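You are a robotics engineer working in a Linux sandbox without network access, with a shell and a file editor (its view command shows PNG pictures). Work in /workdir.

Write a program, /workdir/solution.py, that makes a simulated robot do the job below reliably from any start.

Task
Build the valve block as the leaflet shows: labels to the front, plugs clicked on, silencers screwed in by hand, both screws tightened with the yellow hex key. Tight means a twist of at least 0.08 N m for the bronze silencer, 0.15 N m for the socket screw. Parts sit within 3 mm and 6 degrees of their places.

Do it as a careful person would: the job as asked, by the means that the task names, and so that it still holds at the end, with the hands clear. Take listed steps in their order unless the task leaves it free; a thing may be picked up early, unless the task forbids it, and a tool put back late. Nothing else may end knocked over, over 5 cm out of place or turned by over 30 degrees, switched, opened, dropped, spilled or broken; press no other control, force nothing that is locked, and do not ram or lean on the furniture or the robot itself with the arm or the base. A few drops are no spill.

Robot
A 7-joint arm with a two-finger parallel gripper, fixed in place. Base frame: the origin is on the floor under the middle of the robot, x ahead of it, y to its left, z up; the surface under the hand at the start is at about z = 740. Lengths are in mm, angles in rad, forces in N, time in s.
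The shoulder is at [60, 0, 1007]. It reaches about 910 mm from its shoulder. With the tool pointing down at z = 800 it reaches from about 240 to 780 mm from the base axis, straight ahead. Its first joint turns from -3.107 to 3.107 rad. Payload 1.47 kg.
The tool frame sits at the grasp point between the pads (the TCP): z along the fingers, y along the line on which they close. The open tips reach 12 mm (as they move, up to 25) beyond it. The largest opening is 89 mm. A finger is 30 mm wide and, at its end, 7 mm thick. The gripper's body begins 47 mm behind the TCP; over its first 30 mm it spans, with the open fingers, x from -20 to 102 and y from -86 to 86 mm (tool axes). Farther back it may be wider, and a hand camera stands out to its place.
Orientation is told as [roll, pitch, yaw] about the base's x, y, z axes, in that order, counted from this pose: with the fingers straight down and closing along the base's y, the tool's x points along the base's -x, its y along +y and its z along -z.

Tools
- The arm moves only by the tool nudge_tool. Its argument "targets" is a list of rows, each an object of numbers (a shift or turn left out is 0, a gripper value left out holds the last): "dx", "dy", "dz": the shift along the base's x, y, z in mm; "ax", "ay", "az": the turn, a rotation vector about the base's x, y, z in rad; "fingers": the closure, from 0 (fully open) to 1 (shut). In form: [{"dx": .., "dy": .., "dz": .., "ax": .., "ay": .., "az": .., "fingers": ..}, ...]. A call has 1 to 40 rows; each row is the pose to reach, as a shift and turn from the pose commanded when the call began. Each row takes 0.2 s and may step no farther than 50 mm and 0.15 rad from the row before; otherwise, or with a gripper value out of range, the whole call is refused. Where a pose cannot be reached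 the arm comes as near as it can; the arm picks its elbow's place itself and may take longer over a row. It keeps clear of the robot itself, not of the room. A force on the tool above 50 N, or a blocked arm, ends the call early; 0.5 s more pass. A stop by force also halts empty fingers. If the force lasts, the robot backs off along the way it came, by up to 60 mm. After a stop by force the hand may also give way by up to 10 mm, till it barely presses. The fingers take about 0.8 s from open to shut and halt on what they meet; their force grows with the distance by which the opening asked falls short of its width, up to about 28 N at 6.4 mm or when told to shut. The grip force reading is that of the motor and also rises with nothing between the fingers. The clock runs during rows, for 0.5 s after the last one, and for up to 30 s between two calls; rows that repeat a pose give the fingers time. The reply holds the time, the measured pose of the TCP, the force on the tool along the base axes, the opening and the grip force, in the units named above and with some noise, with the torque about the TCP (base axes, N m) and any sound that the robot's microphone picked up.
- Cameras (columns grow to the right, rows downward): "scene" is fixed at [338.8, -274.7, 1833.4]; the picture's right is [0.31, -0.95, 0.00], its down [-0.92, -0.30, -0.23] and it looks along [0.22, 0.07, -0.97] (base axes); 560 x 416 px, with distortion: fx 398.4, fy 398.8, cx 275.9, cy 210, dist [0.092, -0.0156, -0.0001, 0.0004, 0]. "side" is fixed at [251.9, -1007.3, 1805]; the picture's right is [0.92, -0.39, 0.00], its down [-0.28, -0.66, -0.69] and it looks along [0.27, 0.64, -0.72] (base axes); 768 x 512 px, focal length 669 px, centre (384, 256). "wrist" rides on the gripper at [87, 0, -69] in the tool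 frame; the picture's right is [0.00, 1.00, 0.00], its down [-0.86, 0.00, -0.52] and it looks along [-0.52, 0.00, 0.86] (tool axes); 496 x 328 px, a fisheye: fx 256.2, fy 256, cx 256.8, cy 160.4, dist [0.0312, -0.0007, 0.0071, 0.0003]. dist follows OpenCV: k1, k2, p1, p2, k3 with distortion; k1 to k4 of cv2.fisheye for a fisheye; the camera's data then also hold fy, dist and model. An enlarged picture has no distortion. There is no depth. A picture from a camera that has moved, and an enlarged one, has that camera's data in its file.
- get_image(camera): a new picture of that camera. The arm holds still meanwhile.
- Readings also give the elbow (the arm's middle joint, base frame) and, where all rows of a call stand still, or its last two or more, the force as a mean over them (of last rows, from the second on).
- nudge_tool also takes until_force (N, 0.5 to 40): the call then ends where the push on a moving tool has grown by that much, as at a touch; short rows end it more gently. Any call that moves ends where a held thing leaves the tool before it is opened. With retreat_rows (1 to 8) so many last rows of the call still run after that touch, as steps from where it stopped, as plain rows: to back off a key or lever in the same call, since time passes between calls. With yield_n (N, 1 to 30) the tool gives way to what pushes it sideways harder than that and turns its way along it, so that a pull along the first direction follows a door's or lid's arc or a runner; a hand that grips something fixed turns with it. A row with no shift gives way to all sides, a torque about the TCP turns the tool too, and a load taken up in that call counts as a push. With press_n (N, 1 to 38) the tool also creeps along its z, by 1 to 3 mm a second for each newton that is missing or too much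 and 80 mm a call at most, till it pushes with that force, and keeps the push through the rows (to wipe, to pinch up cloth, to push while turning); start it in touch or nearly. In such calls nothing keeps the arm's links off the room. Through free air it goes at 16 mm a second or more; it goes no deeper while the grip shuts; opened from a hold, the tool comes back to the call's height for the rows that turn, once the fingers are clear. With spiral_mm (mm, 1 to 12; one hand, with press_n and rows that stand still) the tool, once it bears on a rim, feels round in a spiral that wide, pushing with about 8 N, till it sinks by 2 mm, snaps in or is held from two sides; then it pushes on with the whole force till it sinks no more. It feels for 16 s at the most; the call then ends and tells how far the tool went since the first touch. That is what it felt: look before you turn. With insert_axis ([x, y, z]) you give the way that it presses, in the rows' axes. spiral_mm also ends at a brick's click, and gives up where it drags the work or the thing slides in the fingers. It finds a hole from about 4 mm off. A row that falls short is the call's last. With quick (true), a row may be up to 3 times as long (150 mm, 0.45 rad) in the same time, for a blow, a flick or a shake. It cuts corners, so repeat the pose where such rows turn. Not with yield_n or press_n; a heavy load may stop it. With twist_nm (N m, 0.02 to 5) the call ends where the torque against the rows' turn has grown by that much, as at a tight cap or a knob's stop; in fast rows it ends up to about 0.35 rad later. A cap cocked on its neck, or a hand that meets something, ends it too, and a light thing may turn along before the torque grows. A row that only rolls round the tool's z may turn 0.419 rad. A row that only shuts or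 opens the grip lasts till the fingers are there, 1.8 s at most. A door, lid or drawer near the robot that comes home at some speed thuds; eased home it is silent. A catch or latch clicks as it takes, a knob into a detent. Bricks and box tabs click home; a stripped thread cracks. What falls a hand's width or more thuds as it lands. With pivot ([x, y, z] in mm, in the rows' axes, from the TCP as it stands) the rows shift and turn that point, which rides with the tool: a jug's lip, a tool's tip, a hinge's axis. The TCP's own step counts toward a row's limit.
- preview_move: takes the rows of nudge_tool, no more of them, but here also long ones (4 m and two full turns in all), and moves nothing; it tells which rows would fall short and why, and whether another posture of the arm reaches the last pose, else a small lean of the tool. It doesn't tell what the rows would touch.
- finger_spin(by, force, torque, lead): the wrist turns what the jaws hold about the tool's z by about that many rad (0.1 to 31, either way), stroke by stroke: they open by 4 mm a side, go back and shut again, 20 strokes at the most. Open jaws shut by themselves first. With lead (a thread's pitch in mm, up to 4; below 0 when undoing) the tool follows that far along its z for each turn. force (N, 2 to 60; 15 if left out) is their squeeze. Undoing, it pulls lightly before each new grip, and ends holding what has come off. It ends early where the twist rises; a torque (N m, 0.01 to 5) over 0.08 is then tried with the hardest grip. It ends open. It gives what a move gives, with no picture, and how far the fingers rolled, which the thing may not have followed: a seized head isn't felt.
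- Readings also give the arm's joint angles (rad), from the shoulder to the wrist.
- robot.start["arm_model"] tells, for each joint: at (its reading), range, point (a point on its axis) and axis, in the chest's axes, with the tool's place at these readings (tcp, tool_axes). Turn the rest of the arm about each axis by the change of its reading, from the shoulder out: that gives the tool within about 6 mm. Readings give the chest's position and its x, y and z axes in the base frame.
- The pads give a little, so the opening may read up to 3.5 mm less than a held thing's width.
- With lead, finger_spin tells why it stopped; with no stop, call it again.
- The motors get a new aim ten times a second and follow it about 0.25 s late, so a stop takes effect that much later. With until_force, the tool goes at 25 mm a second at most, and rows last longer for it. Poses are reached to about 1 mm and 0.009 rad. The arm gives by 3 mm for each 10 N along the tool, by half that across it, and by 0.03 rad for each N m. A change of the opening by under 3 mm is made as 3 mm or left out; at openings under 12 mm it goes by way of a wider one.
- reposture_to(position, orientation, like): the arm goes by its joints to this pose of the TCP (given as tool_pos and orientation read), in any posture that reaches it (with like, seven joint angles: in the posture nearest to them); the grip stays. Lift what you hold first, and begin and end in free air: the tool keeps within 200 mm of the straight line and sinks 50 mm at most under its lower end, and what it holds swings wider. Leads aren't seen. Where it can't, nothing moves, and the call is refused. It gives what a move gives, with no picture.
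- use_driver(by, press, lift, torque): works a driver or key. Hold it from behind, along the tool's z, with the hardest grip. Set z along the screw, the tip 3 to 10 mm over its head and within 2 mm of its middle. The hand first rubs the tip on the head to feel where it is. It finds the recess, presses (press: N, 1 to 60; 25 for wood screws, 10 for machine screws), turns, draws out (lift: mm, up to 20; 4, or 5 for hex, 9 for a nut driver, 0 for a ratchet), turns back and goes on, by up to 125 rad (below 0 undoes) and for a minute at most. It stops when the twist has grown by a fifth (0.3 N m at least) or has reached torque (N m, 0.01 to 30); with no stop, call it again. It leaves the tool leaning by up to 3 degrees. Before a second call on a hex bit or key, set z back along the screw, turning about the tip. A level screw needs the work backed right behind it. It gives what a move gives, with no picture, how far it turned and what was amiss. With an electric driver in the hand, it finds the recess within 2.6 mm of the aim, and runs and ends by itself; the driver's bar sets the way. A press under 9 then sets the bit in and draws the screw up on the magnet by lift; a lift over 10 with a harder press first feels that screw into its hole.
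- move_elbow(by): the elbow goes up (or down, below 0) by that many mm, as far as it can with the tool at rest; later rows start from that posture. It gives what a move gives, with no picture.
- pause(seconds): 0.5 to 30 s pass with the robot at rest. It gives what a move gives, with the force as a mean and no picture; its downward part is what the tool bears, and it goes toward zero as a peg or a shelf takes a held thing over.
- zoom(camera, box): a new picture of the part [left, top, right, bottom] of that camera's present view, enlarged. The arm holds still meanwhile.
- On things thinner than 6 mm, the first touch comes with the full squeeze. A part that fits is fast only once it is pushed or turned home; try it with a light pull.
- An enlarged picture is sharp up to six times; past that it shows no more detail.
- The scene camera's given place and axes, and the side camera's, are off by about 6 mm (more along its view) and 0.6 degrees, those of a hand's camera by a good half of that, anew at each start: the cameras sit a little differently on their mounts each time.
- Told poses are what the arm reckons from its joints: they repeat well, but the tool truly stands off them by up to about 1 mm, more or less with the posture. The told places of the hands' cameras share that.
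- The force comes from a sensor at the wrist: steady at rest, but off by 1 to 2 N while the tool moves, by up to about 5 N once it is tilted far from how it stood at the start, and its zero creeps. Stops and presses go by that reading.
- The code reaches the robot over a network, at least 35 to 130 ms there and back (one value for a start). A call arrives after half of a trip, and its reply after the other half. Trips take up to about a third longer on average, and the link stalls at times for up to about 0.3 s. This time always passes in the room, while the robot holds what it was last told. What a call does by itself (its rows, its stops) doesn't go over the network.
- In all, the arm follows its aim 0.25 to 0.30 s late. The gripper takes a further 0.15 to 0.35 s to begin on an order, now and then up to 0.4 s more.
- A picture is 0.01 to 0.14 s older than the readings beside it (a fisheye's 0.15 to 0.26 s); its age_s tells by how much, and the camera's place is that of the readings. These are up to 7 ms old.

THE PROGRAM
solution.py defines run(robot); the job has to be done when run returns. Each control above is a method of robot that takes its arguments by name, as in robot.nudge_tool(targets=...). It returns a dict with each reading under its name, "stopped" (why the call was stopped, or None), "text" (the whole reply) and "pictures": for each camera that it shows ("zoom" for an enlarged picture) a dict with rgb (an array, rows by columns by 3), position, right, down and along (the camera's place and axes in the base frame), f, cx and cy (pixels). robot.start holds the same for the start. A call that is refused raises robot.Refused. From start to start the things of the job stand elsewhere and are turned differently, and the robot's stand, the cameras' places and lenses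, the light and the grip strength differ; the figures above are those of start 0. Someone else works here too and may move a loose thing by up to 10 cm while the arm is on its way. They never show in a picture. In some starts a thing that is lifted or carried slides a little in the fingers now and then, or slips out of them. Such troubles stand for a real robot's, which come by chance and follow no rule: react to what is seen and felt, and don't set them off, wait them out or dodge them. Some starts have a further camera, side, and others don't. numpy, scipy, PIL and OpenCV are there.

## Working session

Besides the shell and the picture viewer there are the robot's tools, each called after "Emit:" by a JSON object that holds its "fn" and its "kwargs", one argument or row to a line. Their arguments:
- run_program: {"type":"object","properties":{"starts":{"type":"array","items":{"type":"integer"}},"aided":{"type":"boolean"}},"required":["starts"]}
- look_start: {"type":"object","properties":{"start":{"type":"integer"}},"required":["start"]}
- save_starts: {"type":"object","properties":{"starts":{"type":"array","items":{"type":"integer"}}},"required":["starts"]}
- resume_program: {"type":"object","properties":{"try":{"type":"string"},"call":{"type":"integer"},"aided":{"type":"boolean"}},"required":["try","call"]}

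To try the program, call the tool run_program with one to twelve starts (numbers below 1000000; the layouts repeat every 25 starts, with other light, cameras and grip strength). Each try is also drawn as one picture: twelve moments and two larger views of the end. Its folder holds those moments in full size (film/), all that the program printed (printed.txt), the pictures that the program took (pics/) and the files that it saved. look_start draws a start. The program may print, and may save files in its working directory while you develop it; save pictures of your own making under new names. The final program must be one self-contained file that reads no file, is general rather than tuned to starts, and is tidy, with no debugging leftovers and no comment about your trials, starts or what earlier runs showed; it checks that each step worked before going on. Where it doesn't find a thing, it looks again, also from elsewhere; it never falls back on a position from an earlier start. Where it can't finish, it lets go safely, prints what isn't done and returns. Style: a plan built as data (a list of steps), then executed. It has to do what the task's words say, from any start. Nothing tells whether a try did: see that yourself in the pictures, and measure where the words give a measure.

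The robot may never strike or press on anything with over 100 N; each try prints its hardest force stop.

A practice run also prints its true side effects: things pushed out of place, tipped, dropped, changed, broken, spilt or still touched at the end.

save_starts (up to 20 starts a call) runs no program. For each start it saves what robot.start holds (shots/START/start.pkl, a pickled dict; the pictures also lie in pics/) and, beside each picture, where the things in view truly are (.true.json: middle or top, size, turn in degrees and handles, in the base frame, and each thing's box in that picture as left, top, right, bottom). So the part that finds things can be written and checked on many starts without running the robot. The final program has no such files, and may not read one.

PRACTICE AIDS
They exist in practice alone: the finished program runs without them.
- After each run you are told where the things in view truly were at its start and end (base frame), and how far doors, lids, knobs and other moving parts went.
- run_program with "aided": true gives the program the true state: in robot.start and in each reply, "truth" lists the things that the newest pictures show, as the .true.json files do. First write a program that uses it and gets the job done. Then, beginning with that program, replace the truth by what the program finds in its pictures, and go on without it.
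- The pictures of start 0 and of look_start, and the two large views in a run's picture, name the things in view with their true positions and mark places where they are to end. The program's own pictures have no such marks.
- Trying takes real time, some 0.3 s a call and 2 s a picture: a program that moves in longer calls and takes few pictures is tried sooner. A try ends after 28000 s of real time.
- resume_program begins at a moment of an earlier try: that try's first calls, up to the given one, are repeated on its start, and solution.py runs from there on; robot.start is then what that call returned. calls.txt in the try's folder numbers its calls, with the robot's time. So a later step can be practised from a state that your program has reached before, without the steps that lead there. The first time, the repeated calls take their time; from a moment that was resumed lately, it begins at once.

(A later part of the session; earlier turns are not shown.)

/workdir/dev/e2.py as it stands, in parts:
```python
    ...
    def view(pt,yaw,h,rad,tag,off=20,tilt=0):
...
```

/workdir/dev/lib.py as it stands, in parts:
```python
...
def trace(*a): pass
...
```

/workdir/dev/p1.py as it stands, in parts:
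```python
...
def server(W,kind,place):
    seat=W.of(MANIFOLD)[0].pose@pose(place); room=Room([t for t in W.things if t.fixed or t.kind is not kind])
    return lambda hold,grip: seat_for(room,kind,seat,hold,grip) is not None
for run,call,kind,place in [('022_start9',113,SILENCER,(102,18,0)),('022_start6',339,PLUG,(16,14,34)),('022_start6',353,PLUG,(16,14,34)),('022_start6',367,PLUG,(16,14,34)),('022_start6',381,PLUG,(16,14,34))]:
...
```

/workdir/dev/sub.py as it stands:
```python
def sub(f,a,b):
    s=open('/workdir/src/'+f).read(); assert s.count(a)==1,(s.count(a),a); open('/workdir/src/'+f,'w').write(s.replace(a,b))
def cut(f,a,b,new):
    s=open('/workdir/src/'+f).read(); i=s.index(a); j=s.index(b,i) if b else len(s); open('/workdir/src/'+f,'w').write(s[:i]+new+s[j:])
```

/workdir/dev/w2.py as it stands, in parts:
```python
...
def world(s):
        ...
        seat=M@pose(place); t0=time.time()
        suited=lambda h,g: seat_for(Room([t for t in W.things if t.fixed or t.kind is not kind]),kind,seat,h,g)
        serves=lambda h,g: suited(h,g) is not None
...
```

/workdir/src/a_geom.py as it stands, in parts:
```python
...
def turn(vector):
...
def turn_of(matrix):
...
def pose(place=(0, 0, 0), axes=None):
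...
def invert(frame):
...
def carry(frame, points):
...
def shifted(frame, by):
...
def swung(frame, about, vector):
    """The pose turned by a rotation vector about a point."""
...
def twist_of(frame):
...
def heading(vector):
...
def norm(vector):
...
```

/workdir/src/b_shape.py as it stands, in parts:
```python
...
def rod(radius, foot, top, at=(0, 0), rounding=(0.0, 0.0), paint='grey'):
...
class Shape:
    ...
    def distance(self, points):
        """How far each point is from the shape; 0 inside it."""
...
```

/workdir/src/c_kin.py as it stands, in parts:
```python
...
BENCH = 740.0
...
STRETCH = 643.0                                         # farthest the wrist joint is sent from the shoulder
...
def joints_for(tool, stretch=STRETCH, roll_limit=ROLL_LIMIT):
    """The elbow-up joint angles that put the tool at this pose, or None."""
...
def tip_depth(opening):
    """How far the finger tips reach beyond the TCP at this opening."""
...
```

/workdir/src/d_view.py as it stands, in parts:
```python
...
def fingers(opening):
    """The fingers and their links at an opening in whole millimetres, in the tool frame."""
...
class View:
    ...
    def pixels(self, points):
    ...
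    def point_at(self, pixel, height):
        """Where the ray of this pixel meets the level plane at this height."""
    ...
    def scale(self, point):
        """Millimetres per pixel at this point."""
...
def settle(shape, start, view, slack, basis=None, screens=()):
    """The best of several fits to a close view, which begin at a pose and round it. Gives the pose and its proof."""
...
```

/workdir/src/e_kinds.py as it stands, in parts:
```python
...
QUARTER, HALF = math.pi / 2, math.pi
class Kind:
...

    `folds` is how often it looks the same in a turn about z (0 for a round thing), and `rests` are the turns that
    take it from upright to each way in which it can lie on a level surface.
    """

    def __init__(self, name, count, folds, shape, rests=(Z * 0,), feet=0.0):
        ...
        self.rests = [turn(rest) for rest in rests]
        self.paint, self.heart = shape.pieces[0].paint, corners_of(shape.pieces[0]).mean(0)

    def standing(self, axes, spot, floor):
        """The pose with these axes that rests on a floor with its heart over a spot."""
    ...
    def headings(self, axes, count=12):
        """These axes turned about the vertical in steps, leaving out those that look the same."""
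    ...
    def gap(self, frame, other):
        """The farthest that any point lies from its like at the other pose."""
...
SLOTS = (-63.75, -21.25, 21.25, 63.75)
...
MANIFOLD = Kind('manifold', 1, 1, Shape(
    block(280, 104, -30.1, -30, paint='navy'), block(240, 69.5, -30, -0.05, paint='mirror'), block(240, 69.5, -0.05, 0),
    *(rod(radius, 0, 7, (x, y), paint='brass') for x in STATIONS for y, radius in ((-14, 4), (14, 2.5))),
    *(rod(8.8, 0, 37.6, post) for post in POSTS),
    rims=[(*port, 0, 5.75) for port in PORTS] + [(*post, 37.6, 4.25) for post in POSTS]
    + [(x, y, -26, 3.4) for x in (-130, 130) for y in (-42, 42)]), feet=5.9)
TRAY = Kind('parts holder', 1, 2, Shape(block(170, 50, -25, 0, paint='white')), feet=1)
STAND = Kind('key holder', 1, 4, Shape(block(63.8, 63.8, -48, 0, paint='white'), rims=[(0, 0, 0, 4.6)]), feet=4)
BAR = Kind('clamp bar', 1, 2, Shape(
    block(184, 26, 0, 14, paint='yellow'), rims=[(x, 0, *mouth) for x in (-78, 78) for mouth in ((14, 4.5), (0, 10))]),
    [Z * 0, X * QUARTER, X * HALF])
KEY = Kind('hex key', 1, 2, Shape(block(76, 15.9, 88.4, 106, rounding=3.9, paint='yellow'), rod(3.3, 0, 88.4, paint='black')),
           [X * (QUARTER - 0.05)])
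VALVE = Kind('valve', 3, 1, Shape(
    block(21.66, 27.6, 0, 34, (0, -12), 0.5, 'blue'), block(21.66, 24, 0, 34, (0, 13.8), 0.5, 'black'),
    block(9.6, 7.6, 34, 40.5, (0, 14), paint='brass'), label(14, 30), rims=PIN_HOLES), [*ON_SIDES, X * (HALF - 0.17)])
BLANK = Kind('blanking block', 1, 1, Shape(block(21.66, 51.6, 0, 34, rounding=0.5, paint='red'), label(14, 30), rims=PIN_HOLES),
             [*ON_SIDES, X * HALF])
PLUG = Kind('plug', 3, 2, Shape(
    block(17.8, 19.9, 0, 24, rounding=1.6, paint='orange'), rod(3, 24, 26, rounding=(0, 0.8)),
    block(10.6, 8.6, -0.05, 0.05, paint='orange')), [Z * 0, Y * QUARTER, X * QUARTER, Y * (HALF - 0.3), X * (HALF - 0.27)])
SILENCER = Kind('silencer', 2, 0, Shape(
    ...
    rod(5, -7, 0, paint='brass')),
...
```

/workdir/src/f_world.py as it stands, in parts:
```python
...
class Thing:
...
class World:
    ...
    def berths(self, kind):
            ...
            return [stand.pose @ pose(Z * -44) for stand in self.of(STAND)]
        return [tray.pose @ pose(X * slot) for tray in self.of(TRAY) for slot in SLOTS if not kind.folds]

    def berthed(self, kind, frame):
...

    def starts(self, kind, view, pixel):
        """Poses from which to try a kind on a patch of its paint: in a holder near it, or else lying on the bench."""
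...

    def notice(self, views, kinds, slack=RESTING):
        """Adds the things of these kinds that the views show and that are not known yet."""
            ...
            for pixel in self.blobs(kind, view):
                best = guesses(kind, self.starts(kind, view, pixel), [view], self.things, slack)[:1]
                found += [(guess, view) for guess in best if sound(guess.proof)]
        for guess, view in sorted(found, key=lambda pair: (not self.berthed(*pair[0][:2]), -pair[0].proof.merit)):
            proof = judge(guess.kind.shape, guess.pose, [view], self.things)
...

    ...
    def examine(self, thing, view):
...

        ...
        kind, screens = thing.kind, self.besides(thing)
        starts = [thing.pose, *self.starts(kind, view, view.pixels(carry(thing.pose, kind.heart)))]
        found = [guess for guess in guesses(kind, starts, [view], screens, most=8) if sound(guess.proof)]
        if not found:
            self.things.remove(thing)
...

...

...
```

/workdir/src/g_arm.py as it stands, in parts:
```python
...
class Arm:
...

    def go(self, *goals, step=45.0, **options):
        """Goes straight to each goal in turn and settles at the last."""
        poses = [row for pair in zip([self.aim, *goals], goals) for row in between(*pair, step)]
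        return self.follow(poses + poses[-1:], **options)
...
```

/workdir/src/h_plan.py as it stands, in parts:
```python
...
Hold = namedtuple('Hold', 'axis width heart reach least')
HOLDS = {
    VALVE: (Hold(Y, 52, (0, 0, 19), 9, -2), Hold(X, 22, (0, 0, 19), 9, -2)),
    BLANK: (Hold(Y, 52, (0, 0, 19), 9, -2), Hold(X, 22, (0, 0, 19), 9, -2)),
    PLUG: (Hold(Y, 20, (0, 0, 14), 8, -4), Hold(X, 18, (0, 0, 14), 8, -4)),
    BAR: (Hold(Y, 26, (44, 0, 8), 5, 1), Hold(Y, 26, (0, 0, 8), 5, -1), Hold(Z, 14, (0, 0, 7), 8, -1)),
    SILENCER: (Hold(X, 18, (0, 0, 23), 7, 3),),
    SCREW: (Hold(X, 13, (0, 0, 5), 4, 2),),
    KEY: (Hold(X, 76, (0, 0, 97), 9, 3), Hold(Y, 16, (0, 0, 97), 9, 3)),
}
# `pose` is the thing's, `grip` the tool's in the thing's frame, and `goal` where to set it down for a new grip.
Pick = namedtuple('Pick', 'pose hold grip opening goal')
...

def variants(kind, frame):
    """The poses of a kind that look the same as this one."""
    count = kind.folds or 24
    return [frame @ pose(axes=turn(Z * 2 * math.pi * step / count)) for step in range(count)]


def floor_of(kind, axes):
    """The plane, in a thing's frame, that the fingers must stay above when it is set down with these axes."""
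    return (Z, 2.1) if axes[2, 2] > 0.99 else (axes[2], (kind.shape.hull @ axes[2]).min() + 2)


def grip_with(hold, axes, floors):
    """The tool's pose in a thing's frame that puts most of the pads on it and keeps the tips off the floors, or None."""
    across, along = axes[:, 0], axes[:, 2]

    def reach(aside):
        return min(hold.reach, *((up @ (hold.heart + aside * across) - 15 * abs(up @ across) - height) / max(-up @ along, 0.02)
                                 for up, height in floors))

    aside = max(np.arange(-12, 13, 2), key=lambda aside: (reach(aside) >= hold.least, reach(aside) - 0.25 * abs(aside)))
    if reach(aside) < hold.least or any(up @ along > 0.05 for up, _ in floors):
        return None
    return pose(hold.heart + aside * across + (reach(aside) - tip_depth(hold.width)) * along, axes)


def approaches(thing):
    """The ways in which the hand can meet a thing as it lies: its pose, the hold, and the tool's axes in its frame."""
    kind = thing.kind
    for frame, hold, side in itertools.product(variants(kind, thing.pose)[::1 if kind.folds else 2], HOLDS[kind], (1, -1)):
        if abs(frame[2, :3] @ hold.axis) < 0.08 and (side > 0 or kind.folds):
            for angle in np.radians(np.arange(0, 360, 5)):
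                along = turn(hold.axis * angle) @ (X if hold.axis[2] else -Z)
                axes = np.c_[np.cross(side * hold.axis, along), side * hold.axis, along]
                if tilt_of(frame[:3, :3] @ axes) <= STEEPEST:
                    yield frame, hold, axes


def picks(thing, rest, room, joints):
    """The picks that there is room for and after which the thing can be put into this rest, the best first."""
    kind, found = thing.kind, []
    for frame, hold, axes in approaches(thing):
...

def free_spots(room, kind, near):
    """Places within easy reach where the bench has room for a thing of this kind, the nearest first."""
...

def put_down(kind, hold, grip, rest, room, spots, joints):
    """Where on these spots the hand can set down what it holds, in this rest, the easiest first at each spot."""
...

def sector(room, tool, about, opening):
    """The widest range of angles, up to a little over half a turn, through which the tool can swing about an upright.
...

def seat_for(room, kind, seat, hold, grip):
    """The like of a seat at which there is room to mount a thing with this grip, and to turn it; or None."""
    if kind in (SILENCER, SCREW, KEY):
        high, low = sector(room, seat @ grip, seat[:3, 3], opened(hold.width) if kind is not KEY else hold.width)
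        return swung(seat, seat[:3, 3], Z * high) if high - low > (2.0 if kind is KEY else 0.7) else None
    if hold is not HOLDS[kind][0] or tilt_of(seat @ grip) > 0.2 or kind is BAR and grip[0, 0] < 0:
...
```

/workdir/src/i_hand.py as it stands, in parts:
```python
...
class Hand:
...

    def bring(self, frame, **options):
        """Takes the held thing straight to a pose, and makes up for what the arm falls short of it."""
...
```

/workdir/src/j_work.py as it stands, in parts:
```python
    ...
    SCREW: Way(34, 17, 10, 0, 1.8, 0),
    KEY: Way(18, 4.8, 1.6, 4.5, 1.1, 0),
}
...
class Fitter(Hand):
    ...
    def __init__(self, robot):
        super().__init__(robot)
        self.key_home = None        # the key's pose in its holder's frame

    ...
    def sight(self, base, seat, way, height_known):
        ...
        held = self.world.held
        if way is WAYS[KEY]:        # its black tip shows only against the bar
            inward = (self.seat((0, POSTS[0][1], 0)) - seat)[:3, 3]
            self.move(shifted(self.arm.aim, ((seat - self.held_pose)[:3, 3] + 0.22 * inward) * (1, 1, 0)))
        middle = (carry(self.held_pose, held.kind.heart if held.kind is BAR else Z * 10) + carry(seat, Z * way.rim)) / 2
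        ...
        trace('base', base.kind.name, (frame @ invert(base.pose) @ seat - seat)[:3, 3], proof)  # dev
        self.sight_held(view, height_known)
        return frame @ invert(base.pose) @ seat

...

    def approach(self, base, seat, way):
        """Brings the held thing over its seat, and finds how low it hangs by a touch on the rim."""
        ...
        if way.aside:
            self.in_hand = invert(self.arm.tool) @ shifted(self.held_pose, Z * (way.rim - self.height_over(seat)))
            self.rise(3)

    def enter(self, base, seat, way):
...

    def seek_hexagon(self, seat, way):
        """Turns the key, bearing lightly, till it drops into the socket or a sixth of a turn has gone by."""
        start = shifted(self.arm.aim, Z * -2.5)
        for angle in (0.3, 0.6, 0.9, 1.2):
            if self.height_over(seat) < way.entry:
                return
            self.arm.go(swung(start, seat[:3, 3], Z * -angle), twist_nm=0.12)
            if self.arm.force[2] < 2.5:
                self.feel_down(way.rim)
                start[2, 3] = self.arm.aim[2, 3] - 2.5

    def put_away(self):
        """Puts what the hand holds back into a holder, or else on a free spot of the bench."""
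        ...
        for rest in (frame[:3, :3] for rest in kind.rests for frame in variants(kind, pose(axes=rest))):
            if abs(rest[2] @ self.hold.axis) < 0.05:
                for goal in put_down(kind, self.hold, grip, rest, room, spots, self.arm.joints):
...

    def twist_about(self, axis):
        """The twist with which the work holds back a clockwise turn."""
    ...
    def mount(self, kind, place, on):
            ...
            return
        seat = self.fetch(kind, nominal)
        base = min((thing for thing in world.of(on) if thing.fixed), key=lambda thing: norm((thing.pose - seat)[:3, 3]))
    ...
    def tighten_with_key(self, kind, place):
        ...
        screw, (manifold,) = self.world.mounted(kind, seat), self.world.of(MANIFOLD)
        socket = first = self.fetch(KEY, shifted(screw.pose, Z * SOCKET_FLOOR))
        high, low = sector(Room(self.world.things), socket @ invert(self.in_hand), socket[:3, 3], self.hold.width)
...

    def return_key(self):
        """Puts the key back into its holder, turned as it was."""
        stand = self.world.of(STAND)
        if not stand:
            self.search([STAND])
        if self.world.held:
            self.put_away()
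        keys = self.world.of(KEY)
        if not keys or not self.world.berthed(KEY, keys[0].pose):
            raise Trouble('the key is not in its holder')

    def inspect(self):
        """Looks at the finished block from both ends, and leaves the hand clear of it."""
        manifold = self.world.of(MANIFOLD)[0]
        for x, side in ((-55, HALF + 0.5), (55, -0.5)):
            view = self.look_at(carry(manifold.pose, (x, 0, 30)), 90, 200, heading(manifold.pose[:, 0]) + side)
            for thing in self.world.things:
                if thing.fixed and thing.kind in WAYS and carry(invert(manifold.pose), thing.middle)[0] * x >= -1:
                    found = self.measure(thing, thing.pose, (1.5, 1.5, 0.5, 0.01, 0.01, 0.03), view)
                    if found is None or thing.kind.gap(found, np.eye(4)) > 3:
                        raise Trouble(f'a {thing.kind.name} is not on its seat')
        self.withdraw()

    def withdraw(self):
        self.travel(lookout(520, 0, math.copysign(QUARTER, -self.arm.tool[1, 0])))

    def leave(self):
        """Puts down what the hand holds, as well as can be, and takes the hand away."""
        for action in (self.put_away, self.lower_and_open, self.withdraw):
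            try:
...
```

View /workdir/view/a.png

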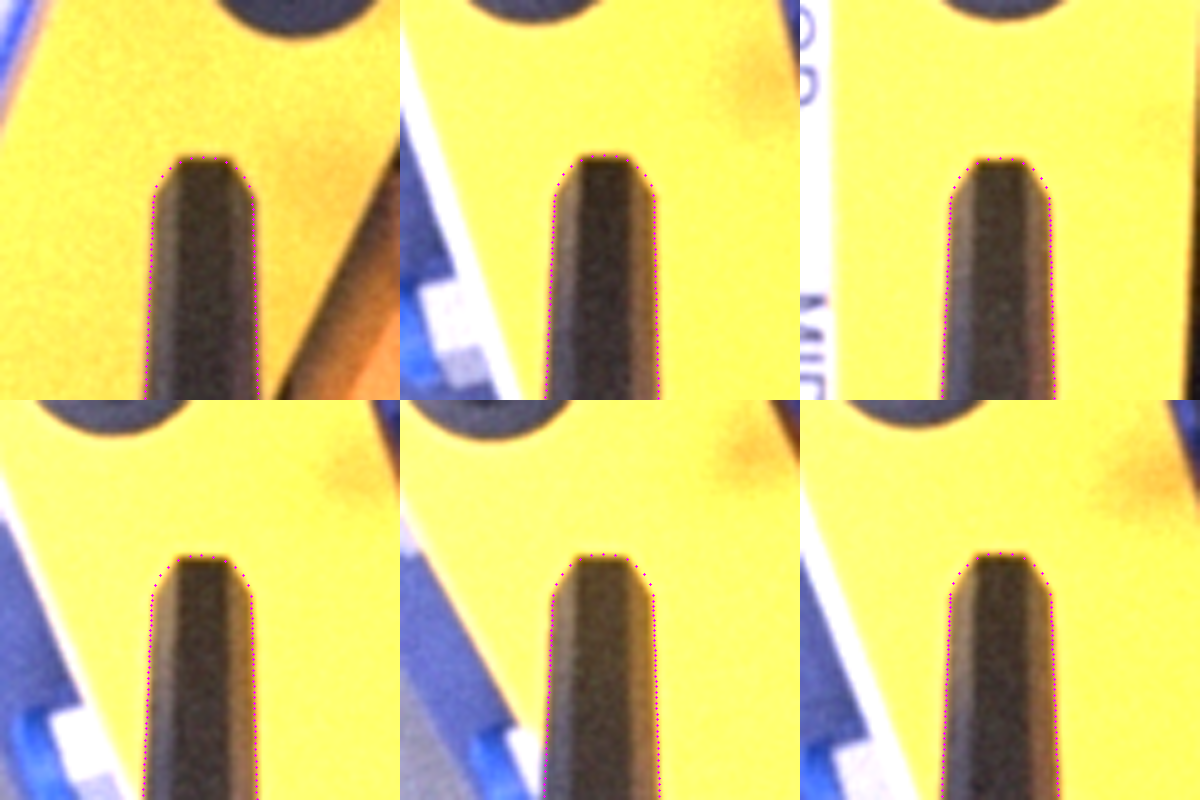

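```bash
cd /workdir
python3 - <<'E'
exec(open('/workdir/dev/sub.py').read())
sub('e_kinds.py',"rod(3.3, 0, 88.4, paint='black')","rod(3.3, 1.6, 88.4, paint='black')")
sub('j_work.py',"KEY: Way(18, 4.8, 1.6, 4.5, 1.1, 0)","KEY: Way(18, 4.8, 1.6, 4.5, 0.85, 0)")
cut('j_work.py',"    def seek_hexagon","    def put_away",'''    def seek_hexagon(self, seat, way):
        """Turns the key, bearing lightly, till it drops into the socket or a sixth of a turn has gone by."""
        start = shifted(self.arm.aim, Z * -3)
        for angle in (0.37, 0.74, 1.11):
            if self.height_over(seat) < way.entry:
                return
            self.arm.go(swung(start, seat[:3, 3], Z * -angle), bend=0.1, twist_nm=0.15)
            if self.arm.force[2] < 2:
                self.feel_down(way.rim)
                start[2, 3] = self.arm.aim[2, 3] - 3

''')
sub('g_arm.py',"def go(self, *goals, step=45.0, **options):","def go(self, *goals, step=45.0, bend=0.14, **options):")
sub('g_arm.py',"for row in between(*pair, step)]","for row in between(*pair, step, bend)]")

# planner
cut('h_plan.py',"HOLDS = {","# `pose` is the thing's",'''HOLDS = {
    VALVE: (Hold(Y, 52, (0, 0, 19), 9, -2), Hold(X, 22, (0, 0, 19), 9, -2)),
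    BLANK: (Hold(Y, 52, (0, 0, 19), 9, -2), Hold(X, 22, (0, 0, 19), 9, -2)),
    PLUG: (Hold(Y, 20, (0, 0, 14), 8, -4), Hold(X, 18, (0, 0, 14), 8, -4)),
    BAR: (Hold(Y, 26, (44, 0, 8), 5, 1), Hold(Y, 26, (0, 0, 8), 5, -1), Hold(Z, 14, (0, 0, 7), 8, -1)),
    SILENCER: (Hold(X, 19, (0, 0, 23), 7, 3),),
    SCREW: (Hold(X, 13, (0, 0, 4), 3, -1),),
    KEY: (Hold(X, 76, (0, 0, 97), 9, 3), Hold(Y, 16, (0, 0, 97), 9, 3)),
}
''')
cut('h_plan.py',"def variants(","def free_spots",'''def variants(kind, frame):
    """The poses of a kind that look the same as this one; of a round thing that lies, those with a level x axis."""
    lies = not kind.folds and abs(frame[2, 2]) < 0.99
    count, first = (2, heading(frame[2, :2]) - QUARTER) if lies else (kind.folds or 12, 0)
    return [frame @ pose(axes=turn(Z * (first + math.tau * step / count))) for step in range(count)]


def floor_of(kind, axes):
    """The plane, in a thing's frame, that the fingers must stay above when it is set down with these axes."""
    return (Z, 2.1) if axes[2, 2] > 0.99 else (axes[2], (kind.shape.hull @ axes[2]).min() + 2)


def grip_with(hold, axes, floors, aside=0, shallow=False):
    """The tool's pose in a thing's frame that keeps the finger tips off the floors, or None.

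    The pads are to lie as near as may be to so far `aside` of the hold's heart, and to reach deep unless `shallow`.
    """
    across, closing, along = axes.T
    shifts = np.arange(-12, 13, 2)
    reach = np.full(len(shifts), float(hold.least + 2 if shallow else hold.reach))
    for up, height in floors:
        free = up @ hold.heart + shifts * (up @ across) - 15 * abs(up @ across) - (hold.width / 2 + 12) * abs(up @ closing)
        reach = np.minimum(reach, (free - height) / max(-up @ along, 0.02))
    best = np.argmax(100 * (reach >= hold.least) + reach - 0.25 * np.abs(shifts - aside))
    if reach[best] < hold.least or any(up @ along > 0.05 for up, _ in floors):
        return None
    return pose(hold.heart + shifts[best] * across + (reach[best] - tip_depth(hold.width)) * along, axes)


def approaches(thing):
    """The ways in which the hand can meet a thing as it lies: its pose, the hold, and the tool's axes in its frame."""
    kind = thing.kind
    for frame, hold, side in itertools.product(variants(kind, thing.pose), HOLDS[kind], (1, -1)):
        if abs(frame[2, :3] @ hold.axis) < 0.6 and (side > 0 or kind.folds):
            for angle in np.radians(np.arange(0, 360, 5)):
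                along = turn(hold.axis * angle) @ (X if hold.axis[2] else -Z)
                axes = np.c_[np.cross(side * hold.axis, along), side * hold.axis, along]
                if tilt_of(frame[:3, :3] @ axes) <= STEEPEST:
                    yield frame, hold, axes


def picks(thing, rest, room, joints, styles=STYLES[:1]):
    """The picks that there is room for and after which the thing can be put into this rest, the best first."""
    kind = thing.kind
    for style in styles:
        found = []
        for frame, hold, axes in approaches(thing):
            grip = grip_with(hold, axes, [floor_of(kind, frame[:3, :3]), floor_of(kind, rest)], *style)
            posture = None if grip is None or abs(rest[2] @ hold.axis) > 0.05 else joints_for(frame @ grip)
            if posture is not None and HAND.distance(carry(invert(grip), kind.shape.hull)).min() > 3:
                tilts = np.array([tilt_of(frame @ grip), tilt_of(rest @ axes)])
                cost = (tilts @ (1 + tilts) + 0.03 * np.abs(posture - joints).sum()
                        + 0.5 * (hold is not HOLDS[kind][0]) + 0.2 * (kind.folds == 1 and grip[0, 0] < 0))
                found.append((cost, frame, hold, grip))
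        for least, spare in ((5, 14), (2, 14), (1.5, 7)):
            for _, frame, hold, grip in sorted(found, key=lambda option: option[0]):
                if room.takes(frame @ grip, opened(hold.width, spare), least=least):
                    yield Pick(frame, hold, grip, opened(hold.width, spare), None)


''')
sub('h_plan.py',"# `pose` is the thing's","STYLES = [(aside, shallow) for aside in (0, -12, 12) for shallow in (False, True)]       # of a grip where room is short\n# `pose` is the thing's")
cut('h_plan.py',"def put_down(","def sector(",'''def clears_bench(kind, hold, grip, rest):
    """Whether the hand stays over the bench when it sets a thing down in this rest."""
    hull = np.vstack([HAND.hull, fingers(round(opened(hold.width))).hull])
    return carry(kind.standing(rest, Z, BENCH) @ grip, hull)[:, 2].min() > BENCH + 0.5


def put_down(kind, hold, grip, rest, room, spots, joints):
    """Where on these spots the hand can set down what it holds, in this rest, the easiest first at each spot."""
    for spot in spots:
        frames = [kind.standing(turn(Z * step * math.pi / 8) @ rest, spot, BENCH) for step in range(16)]
        postures = [(frame, joints_for(frame @ grip, STRETCH - 10)) for frame in frames]
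        for frame, _ in sorted((pair for pair in postures if pair[1] is not None), key=lambda pair: norm(pair[1] - joints)):
            if room.takes(frame @ grip, opened(hold.width), least=4):
                yield frame


def plan_pick(world, thing, serves, joints):
    """A pick whose grip `serves` the work to come; or else one that brings the thing nearer to such a pick; or None."""
    kind, room, verdicts, effort = thing.kind, Room(world.besides(thing)), {}, itertools.count()
    spots = free_spots(room, kind, thing.middle)
    stations = [rest for rest in kind.rests if rest[2, 2] > -0.5 and (kind.folds or rest[2, 2] < 0.5)]

    def direct(thing):
        for pick in picks(thing, np.eye(3), room, joints):
            way = (pick.hold.width, *np.round(pick.grip, 2).ravel())
            if way not in verdicts:
                verdicts[way] = serves(pick.hold, pick.grip)
            if verdicts[way]:
                return pick
        return None

    def distinct(thing, rest, styles):
        taken = []
        for pick in picks(thing, rest, room, joints, styles):
            if clears_bench(kind, pick.hold, pick.grip, rest) and all(np.abs(pick.grip - other)[:3, :3].max() > 0.2 for other in taken):
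                taken.append(pick.grip)
                yield pick

    def plan(thing, regrips, styles=STYLES[:1]):
        if not regrips:
            return direct(thing)
        for rest in stations[:1] if regrips == 1 else stations:
            for pick in itertools.islice(distinct(thing, rest, styles), 4):
                goals = put_down(kind, pick.hold, pick.grip, rest, room, spots, joints_for(pick.pose @ pick.grip))
                for goal in itertools.islice(goals, 24):
                    askew = (Thing(kind, swung(goal, carry(goal, kind.heart), Z * angle)) for angle in (-0.12, 0.12))
                    if next(effort) < 400 and all(plan(each, regrips - 1) for each in askew):
                        return pick._replace(goal=goal)
        return None

    return next(filter(None, (plan(thing, regrips, STYLES) for regrips in range(4))), None)


''')
sub('h_plan.py',"if high - low > (2.0 if kind is KEY else 0.7) else None","if high - low > (2.0 if kind is KEY else 0.5) else None")
sub('j_work.py',"""            if abs(rest[2] @ self.hold.axis) < 0.05:""","""            if abs(rest[2] @ self.hold.axis) < 0.05 and clears_bench(kind, self.hold, grip, rest):""")
E
python3 dev/p1.py; ls /tmp/world*.pkl | wc -l
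```

```text
022_start9 113 [ 460.2 -292.1  749.9] z axis [ 0.96  0.27 -0.04]
  rest [0. 0. 1.] picks 40
  rest [ 0.    1.   -0.04] picks 43
  rest [ 0.  0. -1.] picks 18
  plan (19, array([  0. , -22.3,  26.8]), 0.48, False) 0.2
022_start6 339 [508.9  88.2 748.9] z axis [-0.32  0.95  0.  ]
  rest [0. 0. 1.] picks 138
  rest [-1.  0.  0.] picks 124
  rest [0. 1. 0.] picks 0
  rest [-0.3   0.   -0.96] picks 108
  rest [ 0.    0.27 -0.96] picks 0
  plan (20, array([19.7,  0. , 31.7]), 0.96, (array([500., 120., 740.]), array([0., 0., 1.]))) 0.5
022_start6 353 [505.6 131.2 748.9] z axis [-0.37 -0.93  0.  ]
  rest [0. 0. 1.] picks 138
  rest [-1.  0.  0.] picks 131
  rest [0. 1. 0.] picks 0
  rest [-0.3   0.   -0.96] picks 116
  rest [ 0.    0.27 -0.96] picks 0
  plan (20, array([22.1,  0. , 29.5]), 0.61, (array([500., 120., 740.]), array([0., 0., 1.]))) 0.5
022_start6 367 [487.9 125.2 749. ] z axis [ 0.92 -0.39 -0.  ]
  rest [0. 0. 1.] picks 136
  rest [-1.  0.  0.] picks 99
  rest [0. 1. 0.] picks 0
  rest [-0.3   0.   -0.96] picks 66
  rest [ 0.    0.27 -0.96] picks 0
  plan (20, array([-19.7,   0. ,  31.7]), 0.96, (array([500., 120., 740.]), array([0., 0., 1.]))) 0.6
022_start6 381 [486.9 120.3 748.9] z axis [ 1.    0.01 -0.  ]
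  rest [0. 0. 1.] picks 54
  rest [-1.  0.  0.] picks 33
  rest [0. 1. 0.] picks 0
  rest [-0.3   0.   -0.96] picks 24
  rest [ 0.    0.27 -0.96] picks 0
  plan (20, array([22.2,  0. , 29.5]), 0.61, (array([500., 120., 740.]), array([0., 0., 1.]))) 0.3
12
```

```bash
cd /workdir && python3 - <<'E'
exec(open('/workdir/dev/sub.py').read())
sub('h_plan.py',"""        high, low = sector(room, seat @ grip, seat[:3, 3], opened(hold.width) if kind is not KEY else hold.width)
""","""        if tilt_of(seat @ grip) > 0.85:
            return None
        high, low = sector(room, seat @ grip, seat[:3, 3], opened(hold.width) if kind is not KEY else hold.width)
""")
cut('f_world.py',"    def starts(self","    def notice(",'''    def floor_at(self, spot):
        """The height of the top that a thing would rest on at this spot."""
        tops = [carry(thing.pose, piece.high)[2] for thing in self.things for piece in thing.shape.blocks
                if (thing.fixed or thing.kind in (TRAY, STAND)) and thing.pose[2, 2] > 0.99
                and (np.abs(carry(invert(thing.pose), spot) - (piece.low + piece.high) / 2) < (piece.high - piece.low) / 2)[:2].all()]
        return max(tops, default=BENCH)

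    def starts(self, kind, view, pixel):
        """Poses from which to try a kind on a patch of its paint: in a holder near it, or else resting on a top."""
        hearts = [(berth, carry(berth, kind.heart)) for berth in self.berths(kind)]
        berths = [berth for berth, heart in hearts if norm(view.pixels(heart) - pixel) * view.scale(heart) < 12]
        if berths:
            return [pose(berth[:3, 3], axes) for berth in berths for axes in kind.headings(np.eye(3))]
        found = []
        for rest in kind.rests:
            raised = carry(kind.standing(rest, Z, 0), kind.heart)[2]
            floors = {self.floor_at(view.point_at(pixel, BENCH + height + raised)) for height in (0, 6, 26, 36, 52, 70, 84)}
            for floor in floors:
                spot = view.point_at(pixel, floor + raised)
                if self.floor_at(spot) <= floor:
                    found += [kind.standing(axes, spot, floor) for axes in kind.headings(rest)]
        return found

''')
E
grep -n "def sight_held" -A18 src/i_hand.py | head -3
```

```text
202:    def sight_held(self, view, height_known=False):
203-        """Corrects the held thing's pose from a view. It may have slid and turned between the pads."""
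204-        shape, frame, screens = self.world.held.shape, view.tool @ self.in_hand, self.world.things
```

```bash
cd /workdir && python3 - <<'E'
exec(open('/workdir/dev/sub.py').read())
cut('f_world.py',"    def floor_at(self","    def notice(",'''    def floor_at(self, spot):
        """The height of the top that a thing would rest on at this spot."""
        tops = [BENCH]
        for thing in self.things:
            if (thing.fixed or thing.kind in (TRAY, STAND)) and thing.pose[2, 2] > 0.99:
                local = carry(invert(thing.pose), spot)
                tops += [thing.pose[2, 3] + piece.high[2] for piece in thing.shape.blocks
                         if ((piece.low < local) & (local < piece.high))[:2].all()]
        return max(tops)

    def starts(self, kind, view, pixel):
        """Poses from which to try a kind on a patch of its paint: first those in a holder, then those on a top."""
        hearts = [(berth, carry(berth, kind.heart)) for berth in self.berths(kind)]
        berths = [berth for berth, heart in hearts if norm(view.pixels(heart) - pixel) * view.scale(heart) < 20]
        if berths:
            yield [pose(berth[:3, 3], axes) for berth in berths for axes in kind.headings(np.eye(3))]
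        resting = []
        for rest in kind.rests:
            raised = carry(kind.standing(rest, Z, 0), kind.heart)[2]
            for floor in {self.floor_at(view.point_at(pixel, BENCH + top + raised)) for top in (0, 26, 36, 52, 76)} | {BENCH}:
                spot = view.point_at(pixel, floor + raised)
                if 0 <= self.floor_at(spot) - floor < 8:
                    resting += [kind.standing(axes, spot, floor) for axes in kind.headings(rest)]
        yield resting

    def likely(self, kind, view, pixel, screens, slack=RESTING, most=4, known=()):
        """The poses of a kind that a view bears out at a pixel, the likeliest first."""
        for starts in self.starts(kind, view, pixel):
            found = [guess for guess in guesses(kind, [*known, *starts], [view], screens, slack, most) if sound(guess.proof)]
            if found:
                return found
        return []

''')
sub('f_world.py',"""                best = guesses(kind, self.starts(kind, view, pixel), [view], self.things, slack)[:1]
                found += [(guess, view) for guess in best if sound(guess.proof)]
""","""                found += [(guess, view) for guess in self.likely(kind, view, pixel, self.things, slack)[:1]]
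""")
sub('f_world.py',"""        starts = [thing.pose, *self.starts(kind, view, view.pixels(carry(thing.pose, kind.heart)))]
        found = [guess for guess in guesses(kind, starts, [view], screens, most=8) if sound(guess.proof)]
""","""        found = self.likely(kind, view, view.pixels(carry(thing.pose, kind.heart)), screens, most=8, known=[thing.pose])
""")
sub('f_world.py',"""        return [tray.pose @ pose(X * slot) for tray in self.of(TRAY) for slot in SLOTS if not kind.folds]
""","""        return [tray.pose @ pose(X * slot) for tray in self.of(TRAY) for slot in SLOTS if not kind.folds]
""")

# slides in the fingers
cut('i_hand.py',"    def sight_held(","    def bring(",'''    def sight_held(self, view, height_known=False):
        """Corrects the held thing's pose from a view, and gives how far it has slid up or down between the pads."""
        shape, frame, screens = self.world.held.shape, view.tool @ self.in_hand, self.world.things
        across = view.tool[:3, 1]
        basis = pose(frame[:3, 3], np.c_[np.cross(across, Z), across, Z])
        found = [settle(shape, frame, view, (2, 0.5, 0.1 if height_known else 0.3, 0.004, 0.02, 0.004), basis, screens)]
        if found[0][1].edges < 0.8:
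            found += [settle(shape, swung(shifted(frame, Z * -drop), view.tool[:3, 3], across * angle), view,
                             (4, 0.5, 4, 0.004, 0.1, 0.004), basis, screens) for drop in (0, 5, 10) for angle in (0, -0.15, 0.15)]
        best = int(np.argmax([proof.merit + 40 * (not index) for index, (_, proof) in enumerate(found)]))
        trace('held', best, twist_of(invert(basis) @ found[best][0] @ invert(frame) @ basis), found[0][1], found[best][1])  # dev
        self.in_hand = invert(view.tool) @ found[best][0]
        return abs(found[best][0][2, 3] - frame[2, 3])

''')
sub('j_work.py',"""        self.sight_held(view, height_known)
        return frame""","""        if self.sight_held(view, height_known) > 1.5 and height_known:
            self.rise(20)
            raise Trouble(f'the {held.kind.name} has slid in the fingers')
        return frame""")
sub('j_work.py',"""            if way is WAYS[KEY]:
                self.seek_hexagon(seen, way)
""","""            if self.height_over(seat) > way.rim + 1:
                self.rests_at(seat, way.rim)
            elif way is WAYS[KEY]:
                self.seek_hexagon(seen, way)
""")
sub('j_work.py',"""            self.in_hand = invert(self.arm.tool) @ shifted(self.held_pose, Z * (way.rim - self.height_over(seat)))
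            self.rise(3)
""","""            self.rests_at(seat, way.rim)
            self.rise(3)
""")
sub('j_work.py',"""    def approach(self""",'''    def rests_at(self, seat, height):
        """Corrects how low the held thing hangs, now that it bears on something of known height over a seat."""
        self.in_hand = invert(self.arm.tool) @ shifted(self.held_pose, Z * (height - self.height_over(seat)))

    def approach(self''')

# fetch, key return, inspection
cut('j_work.py',"    def put_away(","    def twist_about(",'''    def insert(self, holder, berth):
        """Sets the held thing into a berth of a holder."""
        kind = self.world.held.kind
        way = INTO_STAND if kind is KEY else WAYS[kind]._replace(aside=0)
        self.approach(holder, berth, way)
        self.let_go(self.enter(holder, berth, way))

    def free_berth(self, kind, room, hold, grip):
        """An empty place in a holder that a thing can be set into with this grip, the key turned as it was; or None."""
        others = [thing for thing in self.world.things if not thing.kind.folds and thing.kind.count > 1]
        berths = [berth for berth in self.world.berths(kind) if all(norm((berth - thing.pose)[:3, 3]) > 15 for thing in others)]
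        seats = [pose(berth[:3, 3], self.key_axes) for berth in berths] if kind is KEY else [
            each for berth in berths for each in variants(kind, berth)]
        seats.sort(key=lambda seat: norm(turn_of(invert(seat @ grip) @ self.arm.tool)))
        return next((seat for seat in seats if room.takes(seat @ grip, opened(hold.width), least=1.5)), None)

    def put_away(self):
        """Puts what the hand holds back into a holder, or else on a free spot of the bench."""
        kind, grip, room = self.world.held.kind, invert(self.in_hand), Room(self.world.things)
        berth = self.free_berth(kind, room, self.hold, grip)
        if berth is not None:
            return self.insert(self.world.of(STAND if kind is KEY else TRAY)[0], berth)
        spots = free_spots(room, kind, self.arm.tool[:3, 3])
        for rest in (frame[:3, :3] for rest in kind.stations for frame in variants(kind, pose(axes=rest))):
            if abs(rest[2] @ self.hold.axis) < 0.05 and clears_bench(kind, self.hold, grip, rest):
                for goal in put_down(kind, self.hold, grip, rest, room, spots, self.arm.joints):
                    return self.set_down(goal)
        raise Trouble(f'there is no place to put the {kind.name} down')

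    def fetch(self, kind, goal_for):
        """Ends with a thing of this kind in a grip for which `goal_for` finds a pose to take it to. Gives that pose."""
        def goal(hold, grip):
            return goal_for(kind, Room([thing for thing in self.world.things if thing.fixed or thing.kind is not kind]), hold, grip)

        def serves(hold, grip):
            return goal(hold, grip) is not None

        held = self.world.held
        if held and (held.kind is not kind or held.failures >= 1):
            self.put_away()
        for _ in range(6):
            if self.world.held:
                if serves(self.hold, invert(self.in_hand)):
                    return goal(self.hold, invert(self.in_hand))
                self.put_away()
            thing, pick = self.choose(kind, serves)
            pick = self.home_in(thing, pick, serves)
            trace('pick', kind.name, pick.pose, pick.hold.width, pick.grip, pick.goal)  # dev
            if kind is KEY and self.key_axes is None:
                self.key_axes = turn(Z * heading(pick.pose[:, 0]))
            thing.failures = 0
            self.take(thing, pick)
            if pick.goal is not None:
                self.set_down(pick.goal)
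        raise Trouble(f'no grip on the {kind.name} would serve')

''')
sub('j_work.py',"self.key_home = None        # the key's pose in its holder's frame","self.key_axes = None        # how the key was turned in its holder")
sub('j_work.py',"seat = self.fetch(kind, nominal)","seat = self.fetch(kind, functools.partial(seat_for, nominal))")
sub('j_work.py',"self.fetch(KEY, shifted(screw.pose, Z * SOCKET_FLOOR))","self.fetch(KEY, functools.partial(seat_for, shifted(screw.pose, Z * SOCKET_FLOOR)))")
sub('h_plan.py',"def seat_for(room, kind, seat, hold, grip):","def seat_for(seat, kind, room, hold, grip):")
sub('h_plan.py',"""    stations = [rest for rest in kind.rests if rest[2, 2] > -0.5 and (kind.folds or rest[2, 2] < 0.5)]
""","")
sub('h_plan.py',"for rest in stations[:1] if regrips == 1 else stations:","for rest in kind.stations[:1] if regrips == 1 else kind.stations:")
sub('e_kinds.py',"""        self.paint, self.heart""","""        self.stations = [rest for rest in self.rests if rest[2, 2] > -0.5 and (folds or rest[2, 2] < 0.5)]
        self.paint, self.heart""")
sub('e_kinds.py',"""each way in which it can lie on a level surface.
""","""each way in which it can lie on a level surface. Its `stations` are the rests in which the
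    hand sets it down for a new grip.
""")
cut('j_work.py',"    def return_key(","    def withdraw(",'''    def return_key(self):
        """Puts the key back into its holder, turned as it was, and looks that it stands there."""
        world = self.world
        if not world.of(STAND) or world.lost_at is not None:
            self.search([STAND, KEY])
        if not world.of(STAND):
            raise Trouble('the key holder is not to be seen')
        if not any(world.berthed(KEY, key.pose) for key in world.of(KEY)):
            berth = self.fetch(KEY, self.free_berth)
            self.insert(world.of(STAND)[0], berth)
        (key,) = world.of(KEY)
        world.examine(key, self.photo(key.middle, key.shape.radius + 22))
        if key not in world.things or not world.berthed(KEY, key.pose):
            world.lost_at = key.middle
            raise Trouble('the key is not in its holder')

    def inspect(self):
        """Looks at the parts on top of the finished block from both ends, and leaves the hand clear of it."""
        manifold = self.world.of(MANIFOLD)[0]
        for x, side in ((-55, HALF + 0.5), (55, -0.5)):
            view = self.look_at(carry(manifold.pose, (x, 0, 30)), 90, 200, heading(manifold.pose[:, 0]) + side)
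            for thing in self.world.things:
                if thing.kind in (SILENCER, PLUG, BAR, SCREW) and carry(invert(manifold.pose), thing.middle)[0] * x >= -1:
                    found = self.measure(thing, thing.pose, (1.5, 1.5, 0.5, 0.01, 0.01, 0.03), view)
                    if found is None or thing.kind.gap(found, np.eye(4)) > 3:
                        raise Trouble(f'a {thing.kind.name} is not on its seat')
        self.withdraw()

''')
s=open('dev/w2.py').read().replace("seat_for(Room([t for t in W.things if t.fixed or t.kind is not kind]),kind,seat,h,g)","seat_for(seat,kind,Room([t for t in W.things if t.fixed or t.kind is not kind]),h,g)"); open('dev/w2.py','w').write(s)
s=open('dev/p1.py').read().replace("seat_for(room,kind,seat,hold,grip)","seat_for(seat,kind,room,hold,grip)"); open('dev/p1.py','w').write(s)
E
python3 dev/p1.py | grep plan | head -1; (python3 dev/w2.py 0 1 2 3 4 5 > /tmp/a.txt & python3 dev/w2.py 6 7 8 9 10 11 > /tmp/b.txt; wait; cat /tmp/a.txt /tmp/b.txt | sed 's/ 0s//g; s/w[0-9]* t0.00 +[0-9]*/ok/g'); cat dev/w1.py
```

```text
  plan (19, array([ 0. , 18.7, 23. ]), 0.04, (array([ 443.4, -326.9,  749.8]), array([ 0.92,  0.38, -0.04]))) 0.7
0 sil:ok 1s | sil:ok 1s | val:w52 t0.09 +44 | val:ok | val:w52 t0.09 +44 | bla:ok | plu:ok 3s | plu:w20 t0.00 R 2s | plu:w20 t0.35 R | cla:ok | scr:ok 2s | scr:w13 t0.09 +0 1s | hex:w16 t0.44 +56 1s | hex:w16 t0.44 +34
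1 sil:ok 1s | sil:ok 1s | val:ok 1s | val:ok | val:ok | bla:ok | plu:w20 t0.96 R 2s | plu:w18 t0.09 R 2s | plu:w20 t0.61 R 1s | cla:ok | scr:ok 2s | scr:ok 1s | hex:ok 1s | hex:ok
2 sil:ok 1s | sil:ok 1s | val:ok 1s | val:ok 1s | val:w52 t0.26 R | bla:ok | plu:ok 4s | plu:w20 t0.00 R 4s | plu:w18 t0.00 R 2s | cla:ok | scr:ok 3s | scr:ok 1s | hex:ok 1s | hex:ok
3 sil:ok 1s | sil:ok 1s | val:ok 1s | val:ok 1s | val:ok | bla:ok | plu:w18 t0.00 R 3s | plu:w20 t0.44 R 1s | plu:w20 t0.61 R | cla:ok | scr:w13 t0.09 +57 2s | scr:ok 1s | hex:w76 t0.26 +56 1s | hex:w76 t0.26 +0
4 sil:ok 1s | sil:ok 1s | val:w52 t0.09 +44 1s | val:ok | val:ok | bla:ok | plu:w18 t0.52 R 3s | plu:w20 t0.00 R 2s | plu:w20 t0.96 R 1s | cla:ok | scr:ok 3s | scr:ok 2s | hex:w76 t0.09 +34 1s | hex:w76 t0.09 +0 1s
5 sil:ok 1s | sil:ok 1s | val:ok | val:ok | val:ok | bla:w52 t0.17 +44 | plu:ok 1s | plu:w20 t0.61 R 1s | plu:w20 t0.61 R | cla:ok | scr:ok 2s | scr:ok 1s | hex:w76 t0.26 +34 1s | hex:w76 t0.26 +0 1s
6 sil:ok 1s | sil:ok 1s | val:ok | val:ok | val:ok | bla:ok | plu:ok 1s | plu:w20 t0.61 R 1s | plu:w20 t0.96 R 1s | cla:ok | scr:ok 2s | scr:ok 1s | hex:ok 1s | hex:ok
7 sil:ok 1s | sil:ok 1s | val:ok | val:ok | val:ok | bla:w52 t0.17 +44 | plu:ok 3s | plu:w20 t0.00 R 3s | plu:w18 t0.17 R 1s | cla:ok | scr:ok 2s | scr:ok 1s | hex:ok 1s | hex:ok
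8 sil:ok 1s | sil:ok 1s | val:ok 1s | val:w22 t0.17 R 1s | val:w22 t0.18 R | bla:ok | plu:ok 2s | plu:ok 2s | plu:w18 t0.00 R 2s | cla:ok 1s | scr:ok 2s | scr:ok 1s | hex:w76 t0.09 +12 1s | hex:w76 t0.09 +0 1s
9 sil:ok 1s | sil:ok 1s | val:ok 1s | val:ok 1s | val:w22 t0.26 R | bla:ok | plu:ok 1s | plu:ok 1s | plu:w20 t0.35 R | cla:ok | scr:ok 2s | scr:ok 1s | hex:ok 1s | hex:ok
10 sil:ok 1s | sil:ok 1s | val:ok 1s | val:w52 t0.35 R 1s | val:w22 t0.17 R 1s | bla:ok | plu:w18 t0.35 R 4s | plu:w18 t0.00 R 5s | plu:w20 t0.05 R 3s | cla:ok | scr:ok 2s | scr:ok 1s | hex:ok 1s | hex:ok
11 sil:ok 1s | sil:ok 1s | val:ok 1s | val:ok 1s | val:w22 t0.35 R | bla:ok | plu:ok 1s | plu:w20 t0.61 R 1s | plu:w20 t0.96 R 1s | cla:ok | scr:ok 3s | scr:ok 1s | hex:w76 t0.35 +12 1s | hex:w76 t0.35 +0
exec(open('/workdir/dev/lib.py').read())
for s in map(int,sys.argv[1:]):
    t=time.time()
    L,V=survey(s); W=World(); W.notice([V[8]]+V[2:6],(LEAFLET,MANIFOLD,STAND,KEY),LOOSE); (m,),(l,)=W.of(MANIFOLD),W.of(LEAFLET)
    e=V[0].eye
    r=calibrate(e,m,[v for v in V if judge(m.shape,m.pose,[v]).shown>.6])
    l.pose=guesses(LEAFLET,[LEAFLET.standing(l.pose[:3,:3],l.middle,BENCH)],[V[8]]+V[2:6],(),most=1)[0].pose; l.fixed=True
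    W.things=[m,l]; W.review(V[2:6])
    print(s,round(r,2),'man',m.pose[:3,3].round(),'leaf',l.pose[:3,3].round(),round(heading(l.pose[:,0]),2),'lacks',[k.name for k in KINDS if W.lacks(k)],round(time.time()-t))
    pickle.dump([(t.kind.name,t.pose,t.fixed) for t in W.things],open(f'/tmp/world{s}.pkl','wb'))
```

```bash
cd /workdir && python3 dev/build.py
```

```text
1900 lines
```

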